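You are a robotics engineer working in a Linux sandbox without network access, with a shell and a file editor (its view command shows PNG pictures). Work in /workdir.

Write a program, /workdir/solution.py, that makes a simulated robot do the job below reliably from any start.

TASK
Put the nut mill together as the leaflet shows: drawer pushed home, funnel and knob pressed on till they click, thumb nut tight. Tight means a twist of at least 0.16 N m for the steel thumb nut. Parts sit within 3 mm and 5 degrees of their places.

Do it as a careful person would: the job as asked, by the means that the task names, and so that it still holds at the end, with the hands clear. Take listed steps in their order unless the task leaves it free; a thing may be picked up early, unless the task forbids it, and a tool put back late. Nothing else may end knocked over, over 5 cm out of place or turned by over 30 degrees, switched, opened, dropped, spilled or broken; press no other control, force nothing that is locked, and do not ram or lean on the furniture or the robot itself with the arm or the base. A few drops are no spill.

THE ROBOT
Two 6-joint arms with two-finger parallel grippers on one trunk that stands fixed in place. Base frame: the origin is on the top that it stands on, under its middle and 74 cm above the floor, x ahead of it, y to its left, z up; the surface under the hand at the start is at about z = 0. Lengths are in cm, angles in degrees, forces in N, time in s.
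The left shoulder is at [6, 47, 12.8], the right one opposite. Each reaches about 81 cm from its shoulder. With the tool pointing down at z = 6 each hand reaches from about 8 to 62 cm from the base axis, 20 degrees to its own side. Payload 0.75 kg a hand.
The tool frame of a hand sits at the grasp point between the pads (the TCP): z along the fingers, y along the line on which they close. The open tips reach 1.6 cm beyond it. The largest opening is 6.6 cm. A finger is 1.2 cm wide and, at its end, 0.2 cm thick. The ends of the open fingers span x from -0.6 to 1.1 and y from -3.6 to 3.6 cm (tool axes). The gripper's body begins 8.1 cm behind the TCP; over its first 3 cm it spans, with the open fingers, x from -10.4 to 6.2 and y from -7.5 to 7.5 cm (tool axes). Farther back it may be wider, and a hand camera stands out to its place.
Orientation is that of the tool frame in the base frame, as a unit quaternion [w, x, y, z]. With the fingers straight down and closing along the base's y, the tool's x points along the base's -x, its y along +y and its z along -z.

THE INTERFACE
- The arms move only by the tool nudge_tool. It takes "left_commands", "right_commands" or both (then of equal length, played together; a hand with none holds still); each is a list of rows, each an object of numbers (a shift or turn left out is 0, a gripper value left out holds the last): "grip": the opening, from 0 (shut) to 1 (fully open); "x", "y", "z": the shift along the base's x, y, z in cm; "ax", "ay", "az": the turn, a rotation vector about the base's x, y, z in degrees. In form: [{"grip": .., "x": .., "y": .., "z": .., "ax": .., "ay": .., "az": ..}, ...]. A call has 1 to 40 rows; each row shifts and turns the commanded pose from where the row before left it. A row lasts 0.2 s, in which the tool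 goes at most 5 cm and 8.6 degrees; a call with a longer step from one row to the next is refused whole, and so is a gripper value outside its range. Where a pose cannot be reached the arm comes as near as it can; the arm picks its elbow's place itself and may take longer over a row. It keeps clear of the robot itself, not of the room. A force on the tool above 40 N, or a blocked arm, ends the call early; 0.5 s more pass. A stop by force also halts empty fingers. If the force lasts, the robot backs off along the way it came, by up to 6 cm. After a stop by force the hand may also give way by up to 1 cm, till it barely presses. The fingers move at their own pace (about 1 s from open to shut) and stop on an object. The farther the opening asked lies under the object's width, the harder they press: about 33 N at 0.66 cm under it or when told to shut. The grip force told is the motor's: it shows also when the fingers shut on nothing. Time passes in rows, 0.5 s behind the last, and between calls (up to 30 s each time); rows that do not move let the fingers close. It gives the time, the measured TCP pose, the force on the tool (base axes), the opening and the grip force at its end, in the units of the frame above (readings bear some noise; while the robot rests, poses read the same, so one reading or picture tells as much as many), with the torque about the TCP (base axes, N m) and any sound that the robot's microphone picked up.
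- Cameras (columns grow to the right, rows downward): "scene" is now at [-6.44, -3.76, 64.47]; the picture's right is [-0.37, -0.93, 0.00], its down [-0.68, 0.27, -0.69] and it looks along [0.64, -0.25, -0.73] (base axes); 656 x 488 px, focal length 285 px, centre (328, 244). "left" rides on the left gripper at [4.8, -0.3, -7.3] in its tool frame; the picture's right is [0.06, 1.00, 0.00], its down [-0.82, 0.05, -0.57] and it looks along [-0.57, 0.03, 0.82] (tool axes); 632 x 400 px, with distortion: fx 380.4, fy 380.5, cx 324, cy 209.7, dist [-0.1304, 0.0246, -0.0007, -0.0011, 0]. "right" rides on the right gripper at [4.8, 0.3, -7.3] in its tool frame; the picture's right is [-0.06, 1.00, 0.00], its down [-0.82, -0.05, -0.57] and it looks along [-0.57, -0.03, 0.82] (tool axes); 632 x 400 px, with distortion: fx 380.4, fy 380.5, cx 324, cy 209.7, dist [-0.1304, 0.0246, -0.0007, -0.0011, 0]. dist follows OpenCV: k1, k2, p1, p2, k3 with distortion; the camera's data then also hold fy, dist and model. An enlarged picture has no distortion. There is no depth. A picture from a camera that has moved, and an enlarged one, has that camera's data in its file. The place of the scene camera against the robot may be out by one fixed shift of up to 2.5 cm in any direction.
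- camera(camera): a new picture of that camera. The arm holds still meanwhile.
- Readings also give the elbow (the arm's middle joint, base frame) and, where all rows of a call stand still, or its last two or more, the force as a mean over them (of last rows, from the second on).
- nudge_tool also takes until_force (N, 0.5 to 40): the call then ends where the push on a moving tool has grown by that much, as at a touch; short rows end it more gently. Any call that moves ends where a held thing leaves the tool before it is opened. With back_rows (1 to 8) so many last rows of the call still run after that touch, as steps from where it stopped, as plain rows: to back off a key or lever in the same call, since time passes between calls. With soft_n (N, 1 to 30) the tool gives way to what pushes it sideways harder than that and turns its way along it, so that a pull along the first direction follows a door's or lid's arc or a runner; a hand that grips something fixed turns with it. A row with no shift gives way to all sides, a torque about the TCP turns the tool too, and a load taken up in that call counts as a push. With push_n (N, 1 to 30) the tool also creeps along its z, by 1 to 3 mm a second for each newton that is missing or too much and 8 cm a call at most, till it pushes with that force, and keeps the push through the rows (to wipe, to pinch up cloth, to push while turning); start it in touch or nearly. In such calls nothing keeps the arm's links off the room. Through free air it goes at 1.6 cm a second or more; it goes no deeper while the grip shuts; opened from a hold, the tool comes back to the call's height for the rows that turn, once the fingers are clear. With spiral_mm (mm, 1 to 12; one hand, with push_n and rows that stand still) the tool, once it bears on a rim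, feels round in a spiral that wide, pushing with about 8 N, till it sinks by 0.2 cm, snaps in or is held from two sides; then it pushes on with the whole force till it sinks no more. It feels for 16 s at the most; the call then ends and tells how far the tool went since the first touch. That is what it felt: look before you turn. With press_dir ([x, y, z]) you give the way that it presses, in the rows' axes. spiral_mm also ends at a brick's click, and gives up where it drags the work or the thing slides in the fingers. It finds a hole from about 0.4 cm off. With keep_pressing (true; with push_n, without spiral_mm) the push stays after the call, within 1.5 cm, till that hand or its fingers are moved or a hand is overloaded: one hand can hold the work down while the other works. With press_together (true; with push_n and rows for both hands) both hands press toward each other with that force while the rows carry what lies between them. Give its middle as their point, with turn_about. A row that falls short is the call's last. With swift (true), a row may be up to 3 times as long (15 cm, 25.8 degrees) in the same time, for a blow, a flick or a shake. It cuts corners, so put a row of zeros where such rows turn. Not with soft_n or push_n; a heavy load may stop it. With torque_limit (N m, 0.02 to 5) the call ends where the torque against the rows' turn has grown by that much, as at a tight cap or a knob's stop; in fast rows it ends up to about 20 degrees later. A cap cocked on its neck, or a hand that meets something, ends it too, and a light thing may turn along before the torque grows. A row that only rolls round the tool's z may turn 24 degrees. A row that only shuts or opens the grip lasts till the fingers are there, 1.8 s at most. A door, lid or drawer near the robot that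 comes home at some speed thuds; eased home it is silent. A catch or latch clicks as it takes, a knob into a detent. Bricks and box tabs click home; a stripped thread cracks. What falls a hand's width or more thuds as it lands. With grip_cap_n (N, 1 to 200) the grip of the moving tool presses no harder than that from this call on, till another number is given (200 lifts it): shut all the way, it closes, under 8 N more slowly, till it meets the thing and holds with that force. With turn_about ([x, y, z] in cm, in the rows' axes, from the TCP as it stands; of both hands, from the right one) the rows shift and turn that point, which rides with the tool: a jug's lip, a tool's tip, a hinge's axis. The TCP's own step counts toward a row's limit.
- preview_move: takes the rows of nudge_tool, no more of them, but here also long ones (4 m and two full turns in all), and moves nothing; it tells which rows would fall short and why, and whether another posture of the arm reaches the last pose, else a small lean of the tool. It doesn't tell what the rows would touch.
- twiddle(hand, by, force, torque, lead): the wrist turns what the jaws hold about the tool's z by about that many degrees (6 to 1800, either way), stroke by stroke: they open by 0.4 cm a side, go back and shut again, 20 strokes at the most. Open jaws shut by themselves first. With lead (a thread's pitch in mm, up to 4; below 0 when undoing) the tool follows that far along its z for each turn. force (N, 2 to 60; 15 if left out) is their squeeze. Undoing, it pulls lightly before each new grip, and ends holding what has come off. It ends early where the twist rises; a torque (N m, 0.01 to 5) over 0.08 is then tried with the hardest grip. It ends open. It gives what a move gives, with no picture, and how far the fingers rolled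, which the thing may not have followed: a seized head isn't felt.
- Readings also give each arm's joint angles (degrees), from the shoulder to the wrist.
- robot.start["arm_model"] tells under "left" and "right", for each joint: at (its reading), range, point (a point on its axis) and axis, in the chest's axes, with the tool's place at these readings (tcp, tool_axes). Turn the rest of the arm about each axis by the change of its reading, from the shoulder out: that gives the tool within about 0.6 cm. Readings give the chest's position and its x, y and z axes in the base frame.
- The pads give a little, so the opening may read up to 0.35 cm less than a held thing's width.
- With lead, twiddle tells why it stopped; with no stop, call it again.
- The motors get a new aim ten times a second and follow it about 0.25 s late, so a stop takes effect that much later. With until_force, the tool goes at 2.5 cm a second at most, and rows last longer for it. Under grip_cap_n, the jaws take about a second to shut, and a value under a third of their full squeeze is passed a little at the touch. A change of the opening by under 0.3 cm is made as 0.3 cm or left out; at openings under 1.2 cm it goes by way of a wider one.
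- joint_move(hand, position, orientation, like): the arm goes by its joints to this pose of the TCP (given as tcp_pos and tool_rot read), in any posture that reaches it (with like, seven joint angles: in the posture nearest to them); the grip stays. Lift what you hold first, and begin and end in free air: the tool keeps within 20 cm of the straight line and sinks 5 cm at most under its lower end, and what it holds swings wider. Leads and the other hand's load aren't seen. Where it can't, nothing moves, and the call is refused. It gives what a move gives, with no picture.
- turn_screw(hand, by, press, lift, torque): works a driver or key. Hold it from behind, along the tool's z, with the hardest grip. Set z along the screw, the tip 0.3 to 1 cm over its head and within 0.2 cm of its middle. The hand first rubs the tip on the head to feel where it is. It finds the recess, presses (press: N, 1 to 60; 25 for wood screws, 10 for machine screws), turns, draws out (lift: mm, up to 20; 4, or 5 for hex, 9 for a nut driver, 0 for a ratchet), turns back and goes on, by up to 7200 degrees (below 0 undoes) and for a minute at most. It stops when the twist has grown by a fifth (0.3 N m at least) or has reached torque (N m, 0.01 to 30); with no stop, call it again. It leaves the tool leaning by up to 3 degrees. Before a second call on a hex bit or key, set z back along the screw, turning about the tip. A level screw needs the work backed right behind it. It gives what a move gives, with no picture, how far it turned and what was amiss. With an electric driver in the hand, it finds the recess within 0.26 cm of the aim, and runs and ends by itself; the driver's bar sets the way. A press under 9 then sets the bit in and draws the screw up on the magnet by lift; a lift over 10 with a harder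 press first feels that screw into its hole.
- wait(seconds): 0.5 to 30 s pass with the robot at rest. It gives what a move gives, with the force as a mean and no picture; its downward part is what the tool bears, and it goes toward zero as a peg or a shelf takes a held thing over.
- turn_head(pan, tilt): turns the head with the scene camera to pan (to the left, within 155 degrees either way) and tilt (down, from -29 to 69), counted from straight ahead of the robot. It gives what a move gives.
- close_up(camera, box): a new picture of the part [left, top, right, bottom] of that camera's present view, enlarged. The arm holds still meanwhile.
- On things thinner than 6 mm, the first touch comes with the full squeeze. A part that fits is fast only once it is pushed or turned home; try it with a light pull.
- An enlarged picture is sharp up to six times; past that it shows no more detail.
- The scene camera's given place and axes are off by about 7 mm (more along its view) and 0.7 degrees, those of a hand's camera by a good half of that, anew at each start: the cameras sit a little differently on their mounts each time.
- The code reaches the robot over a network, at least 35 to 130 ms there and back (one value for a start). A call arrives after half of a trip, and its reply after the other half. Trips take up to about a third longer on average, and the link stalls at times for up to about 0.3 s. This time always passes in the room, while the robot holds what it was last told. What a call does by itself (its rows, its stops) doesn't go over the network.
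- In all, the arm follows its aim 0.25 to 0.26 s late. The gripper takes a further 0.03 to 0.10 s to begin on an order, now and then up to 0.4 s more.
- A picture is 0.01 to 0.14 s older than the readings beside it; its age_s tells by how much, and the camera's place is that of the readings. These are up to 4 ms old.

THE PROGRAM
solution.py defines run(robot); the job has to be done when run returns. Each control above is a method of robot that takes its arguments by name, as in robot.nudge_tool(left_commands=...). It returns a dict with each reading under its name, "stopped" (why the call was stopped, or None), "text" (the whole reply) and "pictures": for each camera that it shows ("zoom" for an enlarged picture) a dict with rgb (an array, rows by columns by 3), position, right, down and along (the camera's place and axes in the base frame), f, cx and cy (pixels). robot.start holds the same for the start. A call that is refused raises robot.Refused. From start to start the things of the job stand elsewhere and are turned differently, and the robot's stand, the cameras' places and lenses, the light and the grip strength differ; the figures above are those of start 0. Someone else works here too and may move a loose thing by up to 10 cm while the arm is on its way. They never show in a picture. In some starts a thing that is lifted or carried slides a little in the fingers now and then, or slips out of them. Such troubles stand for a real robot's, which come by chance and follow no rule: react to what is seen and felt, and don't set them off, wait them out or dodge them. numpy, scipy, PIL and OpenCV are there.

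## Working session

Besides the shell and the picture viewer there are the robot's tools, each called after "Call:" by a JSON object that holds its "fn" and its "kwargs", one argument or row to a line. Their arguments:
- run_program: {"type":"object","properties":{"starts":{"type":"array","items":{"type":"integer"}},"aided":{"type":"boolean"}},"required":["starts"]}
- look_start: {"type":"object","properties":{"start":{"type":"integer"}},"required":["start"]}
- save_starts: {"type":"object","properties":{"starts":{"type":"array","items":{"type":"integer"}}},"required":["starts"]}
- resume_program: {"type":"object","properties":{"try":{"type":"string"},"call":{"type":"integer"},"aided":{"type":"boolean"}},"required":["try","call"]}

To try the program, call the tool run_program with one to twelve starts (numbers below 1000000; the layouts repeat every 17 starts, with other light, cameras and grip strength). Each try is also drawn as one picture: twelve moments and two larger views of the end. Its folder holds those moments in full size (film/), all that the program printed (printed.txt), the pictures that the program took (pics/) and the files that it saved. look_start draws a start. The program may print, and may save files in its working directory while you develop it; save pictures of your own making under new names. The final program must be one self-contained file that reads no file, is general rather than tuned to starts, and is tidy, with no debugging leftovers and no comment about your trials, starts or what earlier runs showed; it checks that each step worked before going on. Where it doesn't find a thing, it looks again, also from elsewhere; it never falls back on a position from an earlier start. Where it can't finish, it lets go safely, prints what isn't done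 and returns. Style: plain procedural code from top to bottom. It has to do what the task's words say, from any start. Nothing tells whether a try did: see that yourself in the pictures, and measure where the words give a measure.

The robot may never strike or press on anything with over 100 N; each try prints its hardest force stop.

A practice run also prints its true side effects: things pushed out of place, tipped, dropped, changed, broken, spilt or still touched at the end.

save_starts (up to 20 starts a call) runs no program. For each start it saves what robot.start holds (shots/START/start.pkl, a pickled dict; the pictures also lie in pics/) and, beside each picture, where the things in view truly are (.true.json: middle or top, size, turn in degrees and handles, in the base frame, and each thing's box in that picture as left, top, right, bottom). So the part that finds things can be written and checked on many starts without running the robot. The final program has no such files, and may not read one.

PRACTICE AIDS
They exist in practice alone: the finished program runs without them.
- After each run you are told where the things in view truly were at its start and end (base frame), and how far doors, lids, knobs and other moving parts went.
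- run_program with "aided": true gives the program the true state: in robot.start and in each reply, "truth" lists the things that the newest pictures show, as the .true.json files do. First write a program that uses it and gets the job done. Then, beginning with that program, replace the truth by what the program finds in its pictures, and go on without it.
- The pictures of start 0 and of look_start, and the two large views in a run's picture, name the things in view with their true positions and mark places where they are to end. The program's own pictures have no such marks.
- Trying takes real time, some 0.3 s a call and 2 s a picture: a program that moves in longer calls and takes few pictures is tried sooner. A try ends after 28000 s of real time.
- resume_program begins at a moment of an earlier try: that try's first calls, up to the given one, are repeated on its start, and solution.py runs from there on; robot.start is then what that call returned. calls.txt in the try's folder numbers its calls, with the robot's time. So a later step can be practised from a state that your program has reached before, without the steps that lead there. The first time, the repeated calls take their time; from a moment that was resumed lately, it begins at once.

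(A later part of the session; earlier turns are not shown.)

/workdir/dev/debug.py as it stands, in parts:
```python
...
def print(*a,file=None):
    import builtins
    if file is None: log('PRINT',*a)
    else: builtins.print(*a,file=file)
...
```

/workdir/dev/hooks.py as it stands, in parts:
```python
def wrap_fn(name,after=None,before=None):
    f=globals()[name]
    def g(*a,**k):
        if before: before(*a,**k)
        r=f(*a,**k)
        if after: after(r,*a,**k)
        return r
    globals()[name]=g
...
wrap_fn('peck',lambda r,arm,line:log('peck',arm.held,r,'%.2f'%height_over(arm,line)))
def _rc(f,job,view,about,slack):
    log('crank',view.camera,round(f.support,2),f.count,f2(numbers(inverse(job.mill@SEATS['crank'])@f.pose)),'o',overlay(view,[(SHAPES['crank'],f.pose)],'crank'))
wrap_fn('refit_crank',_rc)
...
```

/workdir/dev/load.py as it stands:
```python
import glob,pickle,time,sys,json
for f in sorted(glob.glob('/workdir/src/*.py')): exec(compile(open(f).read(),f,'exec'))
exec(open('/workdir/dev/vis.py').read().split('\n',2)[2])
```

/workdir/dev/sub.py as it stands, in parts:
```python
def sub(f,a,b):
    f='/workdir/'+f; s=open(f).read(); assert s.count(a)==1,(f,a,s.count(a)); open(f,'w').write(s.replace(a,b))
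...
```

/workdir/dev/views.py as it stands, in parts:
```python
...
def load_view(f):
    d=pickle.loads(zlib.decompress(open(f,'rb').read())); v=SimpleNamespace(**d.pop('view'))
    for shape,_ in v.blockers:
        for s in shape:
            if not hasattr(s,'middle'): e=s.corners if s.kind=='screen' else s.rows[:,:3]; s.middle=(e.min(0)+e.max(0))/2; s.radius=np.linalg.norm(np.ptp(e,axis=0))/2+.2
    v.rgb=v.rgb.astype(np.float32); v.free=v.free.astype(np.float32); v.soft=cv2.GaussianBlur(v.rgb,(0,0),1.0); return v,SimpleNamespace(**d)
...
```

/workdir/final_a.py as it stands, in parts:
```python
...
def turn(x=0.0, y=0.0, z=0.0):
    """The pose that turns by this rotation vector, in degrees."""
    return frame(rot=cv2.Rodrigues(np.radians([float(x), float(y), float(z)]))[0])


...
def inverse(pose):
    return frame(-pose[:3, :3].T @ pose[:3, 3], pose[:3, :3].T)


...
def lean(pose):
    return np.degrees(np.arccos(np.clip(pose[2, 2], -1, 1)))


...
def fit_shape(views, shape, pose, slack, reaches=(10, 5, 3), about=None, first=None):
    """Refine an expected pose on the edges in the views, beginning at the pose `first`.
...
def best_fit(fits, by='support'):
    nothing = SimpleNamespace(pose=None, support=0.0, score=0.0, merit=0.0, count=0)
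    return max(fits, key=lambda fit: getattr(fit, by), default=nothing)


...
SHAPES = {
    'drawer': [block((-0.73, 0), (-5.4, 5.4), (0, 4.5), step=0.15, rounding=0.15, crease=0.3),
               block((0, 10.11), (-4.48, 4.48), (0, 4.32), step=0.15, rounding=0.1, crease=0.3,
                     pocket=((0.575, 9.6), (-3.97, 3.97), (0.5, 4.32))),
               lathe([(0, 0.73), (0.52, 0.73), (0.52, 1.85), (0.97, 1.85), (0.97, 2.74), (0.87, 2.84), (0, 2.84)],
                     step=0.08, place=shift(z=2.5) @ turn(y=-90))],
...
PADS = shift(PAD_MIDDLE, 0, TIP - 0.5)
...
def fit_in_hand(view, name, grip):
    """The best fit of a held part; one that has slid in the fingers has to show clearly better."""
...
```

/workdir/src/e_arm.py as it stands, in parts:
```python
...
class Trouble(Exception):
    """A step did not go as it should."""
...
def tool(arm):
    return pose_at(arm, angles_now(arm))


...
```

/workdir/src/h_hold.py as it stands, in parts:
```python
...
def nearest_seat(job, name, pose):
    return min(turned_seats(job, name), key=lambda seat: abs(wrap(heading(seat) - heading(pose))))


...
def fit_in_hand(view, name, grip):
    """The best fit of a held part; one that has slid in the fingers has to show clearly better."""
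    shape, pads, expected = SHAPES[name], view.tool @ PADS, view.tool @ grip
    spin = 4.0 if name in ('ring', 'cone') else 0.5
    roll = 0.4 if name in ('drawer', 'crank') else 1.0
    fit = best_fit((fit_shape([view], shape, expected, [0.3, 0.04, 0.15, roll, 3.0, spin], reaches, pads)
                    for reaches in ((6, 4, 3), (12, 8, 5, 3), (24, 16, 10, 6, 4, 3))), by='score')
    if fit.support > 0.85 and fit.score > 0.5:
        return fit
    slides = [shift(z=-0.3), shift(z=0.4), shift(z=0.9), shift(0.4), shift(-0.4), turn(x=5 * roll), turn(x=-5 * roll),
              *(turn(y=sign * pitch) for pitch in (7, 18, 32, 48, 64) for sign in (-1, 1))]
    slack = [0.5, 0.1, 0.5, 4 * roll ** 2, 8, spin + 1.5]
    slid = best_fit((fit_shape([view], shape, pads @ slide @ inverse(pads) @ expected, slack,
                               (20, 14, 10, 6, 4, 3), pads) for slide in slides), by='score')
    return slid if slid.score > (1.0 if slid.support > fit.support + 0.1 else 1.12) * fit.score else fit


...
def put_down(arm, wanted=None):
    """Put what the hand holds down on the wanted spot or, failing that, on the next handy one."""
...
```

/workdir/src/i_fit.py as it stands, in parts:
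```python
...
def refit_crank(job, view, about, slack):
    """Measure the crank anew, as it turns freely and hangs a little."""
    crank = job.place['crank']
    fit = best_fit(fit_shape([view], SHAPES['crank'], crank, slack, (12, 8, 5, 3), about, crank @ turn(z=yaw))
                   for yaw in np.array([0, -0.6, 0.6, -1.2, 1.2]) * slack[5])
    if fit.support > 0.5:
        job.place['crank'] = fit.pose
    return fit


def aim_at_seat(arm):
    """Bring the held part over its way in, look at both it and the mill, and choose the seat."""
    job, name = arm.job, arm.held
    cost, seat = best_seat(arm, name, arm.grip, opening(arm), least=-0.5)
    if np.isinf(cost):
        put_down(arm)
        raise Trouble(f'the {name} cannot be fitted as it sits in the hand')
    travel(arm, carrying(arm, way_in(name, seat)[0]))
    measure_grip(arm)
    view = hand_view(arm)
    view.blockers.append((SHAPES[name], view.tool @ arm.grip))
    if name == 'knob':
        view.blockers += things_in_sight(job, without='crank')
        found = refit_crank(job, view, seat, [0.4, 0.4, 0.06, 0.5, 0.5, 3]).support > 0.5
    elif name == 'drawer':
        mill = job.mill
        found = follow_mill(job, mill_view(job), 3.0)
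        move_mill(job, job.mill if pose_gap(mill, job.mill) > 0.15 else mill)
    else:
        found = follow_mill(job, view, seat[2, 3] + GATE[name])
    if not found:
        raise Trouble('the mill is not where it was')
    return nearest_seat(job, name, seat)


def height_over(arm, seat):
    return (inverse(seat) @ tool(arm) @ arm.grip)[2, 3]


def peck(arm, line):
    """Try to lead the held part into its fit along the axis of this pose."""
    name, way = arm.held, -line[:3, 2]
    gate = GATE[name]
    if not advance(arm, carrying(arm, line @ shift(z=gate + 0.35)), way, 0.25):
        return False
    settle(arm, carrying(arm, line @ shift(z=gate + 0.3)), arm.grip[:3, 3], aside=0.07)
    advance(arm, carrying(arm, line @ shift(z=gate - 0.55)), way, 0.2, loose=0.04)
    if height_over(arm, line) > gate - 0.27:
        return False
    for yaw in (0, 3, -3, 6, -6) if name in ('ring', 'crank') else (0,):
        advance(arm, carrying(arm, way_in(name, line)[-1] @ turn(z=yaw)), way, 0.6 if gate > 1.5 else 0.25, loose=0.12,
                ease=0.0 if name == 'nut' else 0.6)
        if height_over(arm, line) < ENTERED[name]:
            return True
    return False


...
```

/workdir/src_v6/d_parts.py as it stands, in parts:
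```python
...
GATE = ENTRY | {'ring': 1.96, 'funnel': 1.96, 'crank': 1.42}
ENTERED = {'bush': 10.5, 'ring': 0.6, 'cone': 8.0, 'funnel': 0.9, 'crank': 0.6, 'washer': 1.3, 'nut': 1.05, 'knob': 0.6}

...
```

View /workdir/pics/a.png

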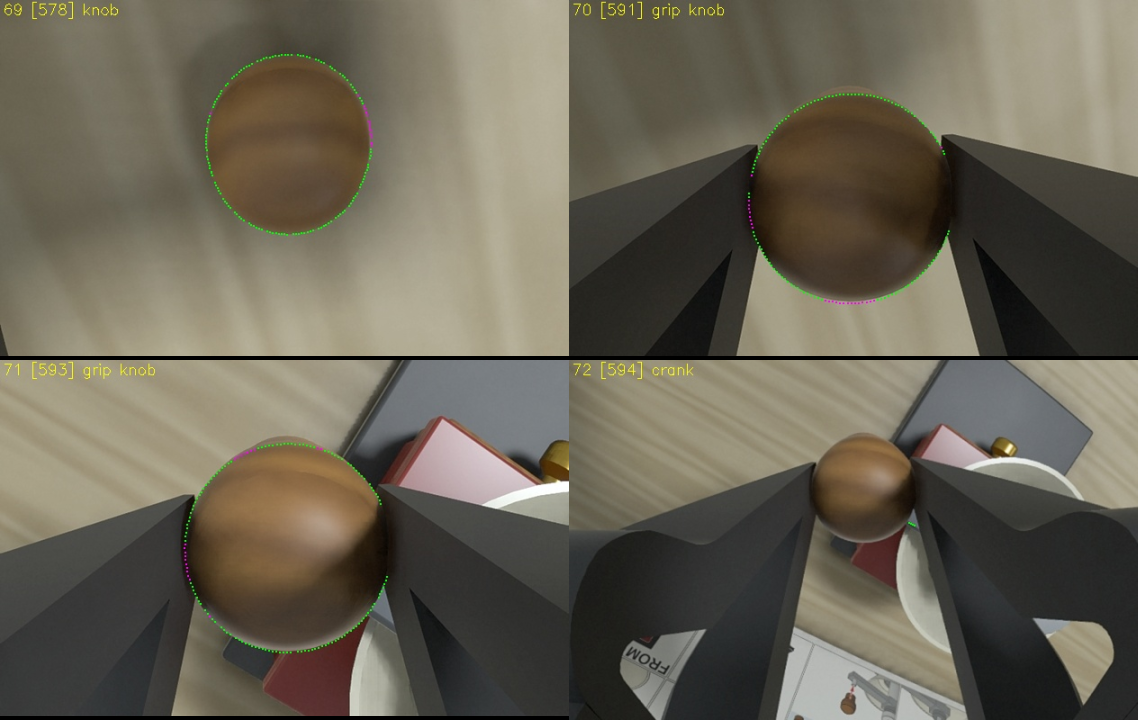

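```bash
cd /workdir; grep -n "^def fit_shape" -B45 -A75 src/c_view.py | cut -d- -f2- | cut -c1-140; cat dev/views.py | head -40; sed -n 1,60p dev/debug.py
```

```text
def colours(image, spots):
    """The image's values at these spots, interpolated."""
    grid = np.asarray(spots, np.float32).reshape(len(spots), -1, 2)
    values = cv2.remap(image, grid, None, cv2.INTER_LINEAR, borderMode=cv2.BORDER_REPLICATE)
    return values.reshape(spots.shape[:-1] + image.shape[2:])


def visible_edges(view, shape, pose, gap=3.0):
    """The edge samples of a shape that this view should show, some pixels apart."""
    eye = view.pose[:3, 3]
    point, tangent, weight, probe = all_edges(shape, moved(inverse(pose), eye))
    spots = pixels(view, moved(pose, point))
    index = np.flatnonzero((weight > 0) & in_picture(view, spots))
    index = index[~hidden([(shape, pose)] + view.blockers, moved(pose, probe[index]), eye)]
    index = index[np.unique(np.round(spots[index] / gap) @ [1, 10000], return_index=True)[1]]
    along = unit(pixels(view, moved(pose, point[index] + 0.01 * tangent[index])) - spots[index])
    return SimpleNamespace(view=view, index=index, point=point[index], weight=weight[index],
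                           spots=spots[index], normal=along[:, ::-1] * [1, -1])


def find_edges(edges, reach):
    """Along each sample's normal: the offsets and clearness of the three best colour steps."""
    offsets = np.arange(-reach - 2, reach + 3.0)
    along = edges.normal[:, ::-1] * [1, -1]
    line = edges.spots[:, None] + offsets[:, None] * edges.normal[:, None]
    strip = sum(colours(edges.view.soft, line + side * along[:, None]) for side in (-2, 0, 2)) / 3
    step = np.linalg.norm(strip[:, 2:] - strip[:, :-2], axis=2)
    before, peak, after = step[:, :-2], step[:, 1:-1], step[:, 2:]
    clear = peak / (peak + 6 + 0.08 * strip[:, 2:-2].mean(2))
    clear *= (peak > before) & (peak >= after) & (peak > 0.25 * peak.max(1, keepdims=True))
    clear = np.clip((clear - 0.2) / 0.6, 0, 1)
    where = offsets[2:-2] + 0.5 * (before - after) / np.minimum(before - 2 * peak + after, -1e-6)
    best = np.argsort(-clear, axis=1)[:, :3]
    edges.offsets, edges.clear = np.take_along_axis(where, best, 1), np.take_along_axis(clear, best, 1)


def misfit(edges, spots, spread):
    """For each sample, the distance to the likeliest colour step and the trust in it."""
    miss = dot(spots - edges.spots, edges.normal)[:, None] - edges.offsets
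    trust = edges.clear / (1 + (miss / spread) ** 2) ** 2
    pick = np.arange(len(miss)), trust.argmax(1)
    return miss[pick], trust[pick]


76:def fit_shape(views, shape, pose, slack, reaches=(10, 5, 3), about=None, first=None):
    """Refine an expected pose on the edges in the views, beginning at the pose `first`.

    slack is the doubt along and about the axes of the frame `about` (else the shape's own).
    The result's support is the share of the shape's edges that the pictures bear out. Its score
    also weighs how clearly they show, and its merit how many they are.
    """
    slack, free, probe = np.asarray(slack, float), np.flatnonzero(slack), 1e-3
    about = pose if about is None else about
    local = inverse(about) @ pose
    result = SimpleNamespace(pose=pose if first is None else first, support=0.0, score=0.0, merit=0.0, count=0)
    state = numbers(inverse(about) @ result.pose @ inverse(local))
    prior = np.diag(slack[free] ** -2.0)
    for reach in reaches:
        sets = [visible_edges(view, shape, result.pose) for view in views]
        sets = [edges for edges in sets if len(edges.point) > 5]
        if not sets:
            break
        for edges in sets:
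            find_edges(edges, reach)
        weight = np.concatenate([edges.weight for edges in sets])
        normal = np.concatenate([edges.normal for edges in sets])
        for spread in np.geomspace(reach / 2, max(reach / 5, 0.8), 4):
            poses = [about @ motion(state + nudge) @ local for nudge in [0, *(probe * np.eye(6)[free])]]
            spots = [[pixels(edges.view, moved(each, edges.point)) for edges in sets] for each in poses]
            miss, trust = np.hstack([misfit(edges, at, spread) for edges, at in zip(sets, spots[0])])
            slope = np.stack([dot(np.vstack(at) - np.vstack(spots[0]), normal) / probe for at in spots[1:]], 1)
            pull = slope.T * trust * weight / (4 * spread ** 2)
            result.know = pull @ slope + prior
            state[free] -= np.linalg.solve(result.know, pull @ miss + prior @ state[free])
        result.pose, result.count = about @ motion(state) @ local, len(weight)
        result.support = np.sum(weight * (np.abs(miss) < 1.5) * (trust > 0.02)) / weight.sum()
        trust = np.concatenate([misfit(edges, at, 1.5)[1] for edges, at in zip(sets, spots[0])])
        result.score, result.merit = weight @ trust / weight.sum(), weight @ (trust - 0.2)
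    return result


def best_fit(fits, by='support'):
    nothing = SimpleNamespace(pose=None, support=0.0, score=0.0, merit=0.0, count=0)
    return max(fits, key=lambda fit: getattr(fit, by), default=nothing)


def edge_field(view, shrink):
    """Per pixel of a reduced picture, the direction of the colour step as a doubled angle."""
    small = cv2.resize(view.rgb, None, fx=1 / shrink, fy=1 / shrink, interpolation=cv2.INTER_AREA)
    small = cv2.GaussianBlur(small, (0, 0), 0.8)
    gx, gy = (cv2.Sobel(small, cv2.CV_32F, *order, scale=0.25) for order in ((1, 0), (0, 1)))
    field = np.dstack([dot(gx, gx) - dot(gy, gy), 2 * dot(gx, gy)])
    power = dot(gx, gx) + dot(gy, gy)
    field /= (power + (6 + 0.1 * small.mean(2)) ** 2)[..., None]
    field *= cv2.resize(view.free, field.shape[1::-1])[..., None]
    return cv2.GaussianBlur(field, (0, 0), 1.0)


def slide_search(view, shape, poses, radius, shrink=2, keep=3):
    """Slide each pose's outline over the picture: the best (score, pose, pixel shift) found."""
    reach = int(radius / shrink) + 1
    field = np.pad(edge_field(view, shrink), ((reach, reach), (reach, reach), (0, 0)))
    found = []
    for pose in poses:
        edges = visible_edges(view, shape, pose, gap=2.0 * shrink)
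        score = np.zeros((2 * reach + 1, 2 * reach + 1), np.float32)
        nx, ny = edges.normal.T
        cells = np.round((edges.spots + 0.5) / shrink - 0.5).astype(int)
        for (x, y), a, b in zip(cells, edges.weight * (nx * nx - ny * ny), edges.weight * 2 * nx * ny):
            window = field[y:y + 2 * reach + 1, x:x + 2 * reach + 1]
            score += float(a) * window[..., 0] + float(b) * window[..., 1]
        score /= edges.weight.sum() + 5
        rows, columns = np.nonzero(score >= cv2.dilate(score, np.ones((5, 5))))
        for i in np.argsort(-score[rows, columns])[:keep]:
            found.append((score[rows[i], columns[i]], pose, shrink * np.array([columns[i] - reach, rows[i] - reach])))
    return sorted(found, key=lambda item: -item[0])[:keep]
exec(open('/workdir/dev/load.py').read())
import zlib
np.set_printoptions(precision=2, suppress=True, linewidth=220)
def load_view(f):
    d=pickle.loads(zlib.decompress(open(f,'rb').read())); v=SimpleNamespace(**d.pop('view'))
    for shape,_ in v.blockers:
        for s in shape:
            if not hasattr(s,'middle'): e=s.corners if s.kind=='screen' else s.rows[:,:3]; s.middle=(e.min(0)+e.max(0))/2; s.radius=np.linalg.norm(np.ptp(e,axis=0))/2+.2
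    v.rgb=v.rgb.astype(np.float32); v.free=v.free.astype(np.float32); v.soft=cv2.GaussianBlur(v.rgb,(0,0),1.0); return v,SimpleNamespace(**d)
def over(view,items,tag=''):
    im=np.clip(255*(view.rgb/255)**.75,0,255).astype(np.uint8)
    for shape,pose in items:
        e=visible_edges(view,shape,pose,gap=4)
        if len(e.point)<1: continue
        find_edges(e,3); m,t=misfit(e,e.spots,1.0)
        for u,mm,tt in zip(e.spots,m,t):
            x,y=np.round(u).astype(int); im[y:y+2,x:x+2]=(0,255,0) if abs(mm)<1.5 and tt>.02 else (255,0,255)
    cv2.putText(im,tag,(3,16),0,.55,(255,255,0),1); return im[...,::-1].copy()
def montage(ims,cols,sc,out='/workdir/pics/a.png'):
    ims=[cv2.resize(i,None,fx=sc,fy=sc,interpolation=cv2.INTER_AREA) for i in ims]
    w=max(i.shape[1] for i in ims); h=max(i.shape[0] for i in ims)
    W=np.zeros((h*((len(ims)+cols-1)//cols),w*cols,3),np.uint8)
    for k,i in enumerate(ims): W[k//cols*h:k//cols*h+i.shape[0],k%cols*w:k%cols*w+i.shape[1]]=i
    cv2.imwrite(out,W)


# ======== development hooks (not part of the final program)
import pickle, time as _time
np.set_printoptions(precision=3, suppress=True, linewidth=220)
NAMES={'red mill body':'mill','wooden mill drawer':'drawer','toothed ring':'ring','brass bush':'bush','grinding cone':'cone','iron crank':'crank','black washer':'washer','cream feed funnel':'funnel','wooden crank knob':'knob','steel thumb nut':'nut'}
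DBG=SimpleNamespace(n=0,calls=0,truth={},job=None,views=[])
def truth_pose(t):
    n=NAMES[t['name']]; z=t['foot_top_z'][0]
    if n=='mill': return standing(*t['centre'][:2],t['yaw']+90,z)@shift(3.9)
    if n=='drawer': return standing(*t['centre'][:2],t['yaw']+90,z)@shift(-3.6)
    return standing(*t['centre'][:2],t['yaw'],z)@shift(-4.05*(n=='crank'))
def note_truth(reply):
    for t in reply.get('truth') or []:
        if t['name'] in NAMES:
            n=NAMES[t['name']]; o=DBG.truth.get(n); j=DBG.job
            if o and j and np.linalg.norm(np.subtract(o['centre'],t['centre']))>.45 and n not in (j.left.held,j.right.held) and not (n in j.place and np.linalg.norm(j.place[n][:3,3]-truth_pose(t)[:3,3])<1.5):
                log('MOVED',n,o['centre'],t['centre'],'tilt',t['tilt'])
            DBG.truth[n]=t
def log(*a):
    with open('log.txt','a') as f: print('[%d]'%DBG.calls,*a,file=f)
_call=call
def call(job,control,**k):
    DBG.job=job; r=_call(job,control,**k); DBG.calls+=1; note_truth(r)
    with open('calls.pkl','ab') as f: pickle.dump((control,k,{a:b for a,b in r.items() if a not in ('pictures','truth')}),f)
    extra=[l for l in r['text'].split('\n') if l and not l.startswith(('time:','left_','right_','chest','head pan','right joints','left joints','stops so far'))]
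    if (extra and control not in ('camera','close_up')) or r['stopped']: log(control,'TEXT',r['stopped'],extra)
    return r
_photograph=photograph
def photograph(job,camera,box=None):
    v=_photograph(job,camera,box); v.id=DBG.calls; v.camera=camera; v.given=v.pose.copy(); DBG.views.append(v); DBG.views[:]=DBG.views[-3:]
    return v
def overlay(view,items,tag):
    im=np.clip(255*(view.rgb/255)**.75,0,255).astype(np.uint8)
    for shape,pose in items:
        e=visible_edges(view,shape,pose,gap=4)
        if len(e.point)<1: continue
        find_edges(e,3); m,t=misfit(e,e.spots,1.0)
        for u,mm,tt in zip(e.spots,m,t):
            x,y=np.round(u).astype(int); im[y:y+2,x:x+2]=(0,255,0) if abs(mm)<1.5 and tt>.02 else (255,0,255)
    DBG.n+=1; cv2.putText(im,'%d [%d] %s'%(DBG.n,view.id,tag),(3,16),0,.55,(255,255,0),1)
    cv2.imwrite('o%03d.jpg'%DBG.n,im[...,::-1]); return DBG.n
def save_view(view,**k):
    d={a:b for a,b in vars(view).items() if a not in ('soft','rgb','free')}; d['rgb']=view.rgb.astype(np.uint8); d['free']=view.free.astype(np.uint8)
    import zlib; open('v%04d.pkz'%view.id,'wb').write(zlib.compress(pickle.dumps({**k,'view':d,'truth':DBG.truth}),1))
run2=run
def print(*a,file=None):
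    import builtins
    if file is None: log('PRINT',*a)
    else: builtins.print(*a,file=file)
def run(robot):
    try: note_truth(robot.start); run2(robot)
    except BaseException:
        import traceback; t=traceback.format_exc(); log(t[-700:]); import builtins; builtins.print(t[-100:])

def dump_job(job,tag):
    import copy,zlib,base64
    j=copy.copy(job); j.robot=None; j.reply={k:v for k,v in job.reply.items() if k not in ('pictures','truth')}
    strip=lambda v:SimpleNamespace(**{k:x for k,x in vars(v).items() if k not in ('rgb','soft','free')})
    j.overview=strip(job.overview)
```

```bash
cd /workdir; export OMP_NUM_THREADS=1 OPENBLAS_NUM_THREADS=1; cat > dev/t38.py <<'E'
exec(open('/workdir/dev/views.py').read())
import glob,re
rows=[]
for log in sorted(glob.glob('/workdir/runs/0[45]*/log.txt')):
    r=log[:-8]
    ids=[int(m.group(1)) for m in re.finditer(r'^\[(\d+)\] grip knob',open(log).read(),re.M)]
    for i in ids:
        f=r+'/v%04d.pkz'%i
        try: v,d=load_view(f)
        except Exception as e: continue
        if d.kind!='grip': continue
        name='knob'; shape,pads,expected=SHAPES[name],v.tool@PADS,v.tool@d.grip
        a=best_fit((fit_shape([v],shape,expected,[0.3,0.04,0.15,1,3.0,.5],reaches,pads) for reaches in ((6,4,3),(12,8,5,3),(24,16,10,6,4,3))),by='score')
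        b=fit_in_hand(v,name,d.grip)
        t=d.truth.get('knob',{}).get('tilt',-1)
        if abs(lean(b.pose)-t)>5 or abs(lean(b.pose)-lean(a.pose))>3 or a.support<.75:
            print(r[-12:],i,'true',t,'exp %.0f'%lean(expected),'| first %.0f sup %.2f sc %.2f m %.0f n %d'%(lean(a.pose),a.support,a.score,a.merit,a.count),'| chosen %.0f sup %.2f sc %.2f m %.0f n %d'%(lean(b.pose),b.support,b.score,b.merit,b.count),flush=True)
        rows.append((t,lean(b.pose),a.support))
print(len(rows))
E
timeout 560 python3 dev/t38.py
```

```text
Traceback (most recent call last):
  File "/workdir/dev/t38.py", line 13, in <module>
    a=best_fit((fit_shape([v],shape,expected,[0.3,0.04,0.15,1,3.0,.5],reaches,pads) for reaches in ((6,4,3),(12,8,5,3),(24,16,10,6,4,3))),by='score')
  File "/workdir/src/c_view.py", line 115, in best_fit
    return max(fits, key=lambda fit: getattr(fit, by), default=nothing)
  File "/workdir/dev/t38.py", line 13, in <genexpr>
    a=best_fit((fit_shape([v],shape,expected,[0.3,0.04,0.15,1,3.0,.5],reaches,pads) for reaches in ((6,4,3),(12,8,5,3),(24,16,10,6,4,3))),by='score')
                ~~~~~~~~~^^^^^^^^^^^^^^^^^^^^^^^^^^^^^^^^^^^^^^^^^^^^^^^^^^^^^^^^^^
  File "/workdir/src/c_view.py", line 90, in fit_shape
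    sets = [visible_edges(view, shape, result.pose) for view in views]
            ~~~~~~~~~~~~~^^^^^^^^^^^^^^^^^^^^^^^^^^
  File "/workdir/src/c_view.py", line 45, in visible_edges
    index = index[~hidden([(shape, pose)] + view.blockers, moved(pose, probe[index]), eye)]
                   ~~~~~~^^^^^^^^^^^^^^^^^^^^^^^^^^^^^^^^^^^^^^^^^^^^^^^^^^^^^^^^^^^^^^^^^
  File "/workdir/src/b_solid.py", line 156, in hidden
    mask[near] |= blocks_sight(solid, local[near], local_eye)
                  ~~~~~~~~~~~~^^^^^^^^^^^^^^^^^^^^^^^^^^^^^^^
  File "/workdir/src/b_solid.py", line 128, in blocks_sight
    for (radius, z), (wider, higher) in zip(solid.profile, solid.legs):
                                                           ^^^^^^^^^^
AttributeError: 'types.SimpleNamespace' object has no attribute 'legs'
```

```bash
cd /workdir; export OMP_NUM_THREADS=1 OPENBLAS_NUM_THREADS=1; python3 - <<'E'
s=open('dev/t38.py').read()
s=s.replace("        name='knob';","        v.blockers=[(sh,p) for sh,p in v.blockers if all(x.kind=='screen' or x.kind=='block' or hasattr(x,'legs') for x in sh)]\n        name='knob';")
open('dev/t38.py','w').write(s)
E
timeout 570 python3 dev/t38.py 2>&1 | cut -c1-150
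```

```text
/041_start63 441 true 0 exp 115 | first 122 sup 0.73 sc 0.54 m 75 n 219 | chosen 122 sup 0.73 sc 0.54 m 75 n 219
/041_start63 443 true 0 exp 81 | first 83 sup 0.82 sc 0.58 m 82 n 219 | chosen 83 sup 0.82 sc 0.58 m 82 n 219
/041_start63 806 true 76 exp 75 | first 74 sup 0.75 sc 0.59 m 86 n 221 | chosen 74 sup 0.75 sc 0.59 m 86 n 221
/041_start69 869 true 180 exp 76 | first 75 sup 0.21 sc 0.14 m -13 n 217 | chosen 27 sup 0.74 sc 0.54 m 54 n 160
/041_start69 871 true 134 exp 19 | first 19 sup 0.67 sc 0.52 m 53 n 167 | chosen 27 sup 0.95 sc 0.81 m 91 n 149
/041_start69 902 true 126 exp 76 | first 77 sup 0.43 sc 0.30 m 21 n 223 | chosen 127 sup 0.75 sc 0.52 m 70 n 217
/041_start69 929 true 9 exp 6 | first 5 sup 0.74 sc 0.60 m 80 n 202 | chosen 5 sup 0.74 sc 0.60 m 80 n 202
/046_start73 879 true 126 exp 76 | first 77 sup 0.51 sc 0.28 m 19 n 231 | chosen 127 sup 0.79 sc 0.52 m 72 n 228
/046_start77 913 true 75 exp 73 | first 74 sup 0.74 sc 0.57 m 82 n 219 | chosen 74 sup 0.74 sc 0.57 m 82 n 219
/049_start75 953 true 76 exp 76 | first 75 sup 0.75 sc 0.44 m 56 n 231 | chosen 75 sup 0.75 sc 0.44 m 56 n 231
/049_start75 975 true 74 exp 76 | first 73 sup 0.72 sc 0.55 m 80 n 232 | chosen 73 sup 0.72 sc 0.55 m 80 n 232
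/049_start75 977 true 8 exp 6 | first 6 sup 0.72 sc 0.54 m 77 n 229 | chosen 6 sup 0.72 sc 0.54 m 77 n 229
/050_start76 768 true 77 exp 76 | first 77 sup 0.73 sc 0.57 m 88 n 237 | chosen 77 sup 0.73 sc 0.57 m 88 n 237
/052_start84 630 true 1 exp 1 | first 0 sup 0.67 sc 0.49 m 58 n 202 | chosen 1 sup 0.88 sc 0.69 m 100 n 205
/052_start85 697 true 126 exp 76 | first 76 sup 0.46 sc 0.29 m 20 n 213 | chosen 127 sup 0.80 sc 0.66 m 101 n 221
057_start206 80 true 0 exp 0 | first 0 sup 0.83 sc 0.60 m 73 n 184 | chosen 17 sup 0.98 sc 0.68 m 67 n 138
057_start206 591 true 1 exp 1 | first 1 sup 0.82 sc 0.64 m 84 n 189 | chosen 22 sup 0.97 sc 0.75 m 79 n 144
057_start206 593 true 21 exp 5 | first 6 sup 0.86 sc 0.63 m 67 n 155 | chosen 6 sup 0.86 sc 0.63 m 67 n 155
256
```

```bash
cd /workdir; export OMP_NUM_THREADS=1 OPENBLAS_NUM_THREADS=1; cat > dev/t39.py <<'E'
exec(open('/workdir/dev/views.py').read())
import glob,re,sys
n=0
for log in sorted(glob.glob('/workdir/runs/%s*/log.txt'%sys.argv[1])):
    r=log[:-8]
    ids=[(int(m.group(1)),m.group(2),float(m.group(3)),m.group(4)) for m in re.finditer(r'^\[(\d+)\] grip (\w+) w \S+ (\S+) \d+ (.*) o \d+',open(log).read(),re.M)]
    for i,name,sup,nums in ids:
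        nums=np.abs(np.array(nums.split(),float))
        if name=='knob' or (sup>.9 and nums[3:5].max()<3 and nums[:3].max()<.25): continue
        try: v,d=load_view(r+'/v%04d.pkz'%i)
        except Exception as e: continue
        if d.kind!='grip': continue
        v.blockers=[(sh,p) for sh,p in v.blockers if all(x.kind in('screen','block') or hasattr(x,'legs') for x in sh)]
        shape,pads,expected=SHAPES[name],v.tool@PADS,v.tool@d.grip
        spin=4.0 if name in('ring','cone') else .5; roll=.4 if name in('drawer','crank') else 1.
        a=best_fit((fit_shape([v],shape,expected,[0.3,0.04,0.15,roll,3.0,spin],reaches,pads) for reaches in ((6,4,3),(12,8,5,3),(24,16,10,6,4,3))),by='score')
        n+=1
        if a.support>.85 and a.score>.5: continue
        b=fit_in_hand(v,name,d.grip)
        t=d.truth.get(name,{}).get('tilt',-1)
        if b.score!=a.score and (b.merit<1.15*a.merit or abs(lean(b.pose)-t)>6):
            print(r[-12:],i,name,'true',t,'exp %.0f'%lean(expected),'| first %.0f sup %.2f sc %.2f m %.0f n %d'%(lean(a.pose),a.support,a.score,a.merit,a.count),'| chosen %.0f sup %.2f sc %.2f m %.0f n %d'%(lean(b.pose),b.support,b.score,b.merit,b.count),flush=True)
print(n)
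E
(timeout 570 python3 dev/t39.py 05 > /tmp/a.txt 2>&1 &) ; timeout 570 python3 dev/t39.py 04 > /tmp/b.txt 2>&1; sleep 5; cut -c1-150 /tmp/a.txt /tmp/b.txt
```

```text
053_start100 364 funnel true 1 exp 1 | first 1 sup 0.72 sc 0.49 m 151 n 523 | chosen 1 sup 0.83 sc 0.52 m 167 n 524
/053_start97 412 funnel true 0 exp 1 | first 1 sup 0.69 sc 0.50 m 170 n 567 | chosen 1 sup 0.82 sc 0.53 m 191 n 571
/053_start97 570 nut true 1 exp 1 | first 1 sup 0.67 sc 0.43 m 94 n 404 | chosen 3 sup 0.81 sc 0.46 m 105 n 397
/040_start54 483 crank true 46 exp 0 | first 1 sup 0.51 sc 0.43 m 74 n 365 | chosen 44 sup 0.65 sc 0.48 m 76 n 315
/040_start54 503 crank true 43 exp 1 | first 1 sup 0.53 sc 0.42 m 71 n 368 | chosen 42 sup 0.64 sc 0.48 m 80 n 339
/040_start54 535 crank true 37 exp 1 | first 1 sup 0.53 sc 0.42 m 74 n 373 | chosen 29 sup 0.73 sc 0.54 m 104 n 366
/040_start54 594 crank true 51 exp 49 | first 49 sup 0.81 sc 0.66 m 141 n 367 | chosen 50 sup 0.91 sc 0.66 m 131 n 334
/040_start57 376 crank true 1 exp 1 | first 1 sup 0.68 sc 0.58 m 104 n 331 | chosen 0 sup 0.80 sc 0.58 m 105 n 332
/041_start61 704 nut true 178 exp 179 | first 179 sup 0.66 sc 0.45 m 111 n 444 | chosen 178 sup 0.70 sc 0.50 m 127 n 417
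/041_start65 204 drawer true 0 exp 11 | first 12 sup 0.73 sc 0.55 m 129 n 417 | chosen 13 sup 0.85 sc 0.62 m 138 n 426
```

```bash
cd /workdir; cp -r src src_v7; python3 - <<'E'
exec(open('dev/sub.py').read())
sub('src/h_hold.py',"""    return slid if slid.score > (1.0 if slid.support > fit.support + 0.1 else 1.12) * fit.score else fit
""","""    clearer = slid.score > (1.0 if slid.support > fit.support + 0.1 else 1.12) * fit.score
    return slid if clearer and slid.merit > fit.merit else fit
""")
sub('src/i_fit.py','''    """Measure the crank anew, as it turns freely and hangs a little."""''','''    """Measure the crank anew, as it turns freely and hangs a little; False if too little of it shows."""''')
sub('src/i_fit.py',"""    if fit.support > 0.5:
        job.place['crank'] = fit.pose
    return fit
""","""    found = fit.support > 0.5 and fit.count > 60
    if found:
        job.place['crank'] = fit.pose
    return found
""")
sub('src/i_fit.py',"""        found = refit_crank(job, view, seat, [0.4, 0.4, 0.06, 0.5, 0.5, 3]).support > 0.5
    elif name == 'drawer':
""","""        if not refit_crank(job, view, seat, [0.4, 0.4, 0.06, 0.5, 0.5, 3]):
            put_down(arm)
            raise Trouble('the crank does not show under the knob')
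        return nearest_seat(job, name, seat)
    if name == 'drawer':
""")
sub('src/i_fit.py',"""        if height_over(arm, line) < ENTERED[name]:
""","""        if height_over(arm, line) < ENTERED[name] or arm.job.clicks:
""")
sub('src/d_parts.py',"""ENTERED = {'bush': 10.5, 'ring': 0.6, 'cone': 8.0, 'funnel': 0.9, 'crank': 0.6, 'washer': 1.3, 'nut': 1.05, 'knob': 0.6}""",
"""ENTERED = {'bush': 10.5, 'ring': 0.6, 'cone': 1.0, 'funnel': 0.9, 'crank': 0.6, 'washer': 1.3, 'nut': 1.05, 'knob': 0.3}""")
sub('dev/hooks.py',"""def _rc(f,job,view,about,slack):
""","""def _rc(ok,job,view,about,slack):
    f=fit_shape([view],SHAPES['crank'],job.place['crank'],[.01,.01,.01,0,0,.01],(3,)); f.pose=job.place['crank']; log('found',ok)
""")
E
grep -n "clicks" src/*.py; grep -h "click" runs/05[234]_*/log.txt | wc -l; for f in runs/05[234]_*/log.txt; do awk '/=====/{p=$3} /click/{print p}' $f; done | sort | uniq -c
cat > dev/e21.py <<'E'

DBG.wrong=set()
def _wrong(seat,arm):
    n=arm.held
    if n in ('cone','knob') and n not in DBG.wrong:
        DBG.wrong.add(n); a=np.random.default_rng().choice([-18,-12,12,18]); log('INJECT',n,a)
        arm.grip=PADS@turn(y=a)@inverse(PADS)@arm.grip
wrap_fn('aim_at_seat',_wrong)
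E
dev/mk.sh debug hooks e21; cat dev/sm2.sh
```

```text
src/e_arm.py:143:    job.clicks += 'click' in heard or 'snap' in heard
src/i_fit.py:102:        if height_over(arm, line) < ENTERED[name] or arm.job.clicks:
src/i_fit.py:144:    job.clicks = 0
src/i_fit.py:179:    """Press the funnel by its inner shoulder, or the knob by its top, harder by `stride` till it clicks."""
src/i_fit.py:190:        if job.clicks or not glide(arm, deeper, may_stop=True):
src/j_main.py:105:    elif name in ('funnel', 'knob') and not job.clicks:
src/j_main.py:108:            if job.clicks:
src/j_main.py:192:                          margin=MARGINS[0], clicks=0, upset=False, doubts=[], dice=np.random.default_rng(0))
0
2580 solution.py
#!/bin/bash
/workdir/dev/sm.sh $1 | grep -vE "dropped on purpose|MOVED|heard: thud|EXP dropped|ONMILL.*\{\}|NOWAY relay.*(0.6|0.15)$" | sed 's/PRINT //; s/(array(//; s/EXP lies //; s/Trying again: /! /' | cut -c1-125 | uniq -f1 -c | sed 's/^ *1 //'
```

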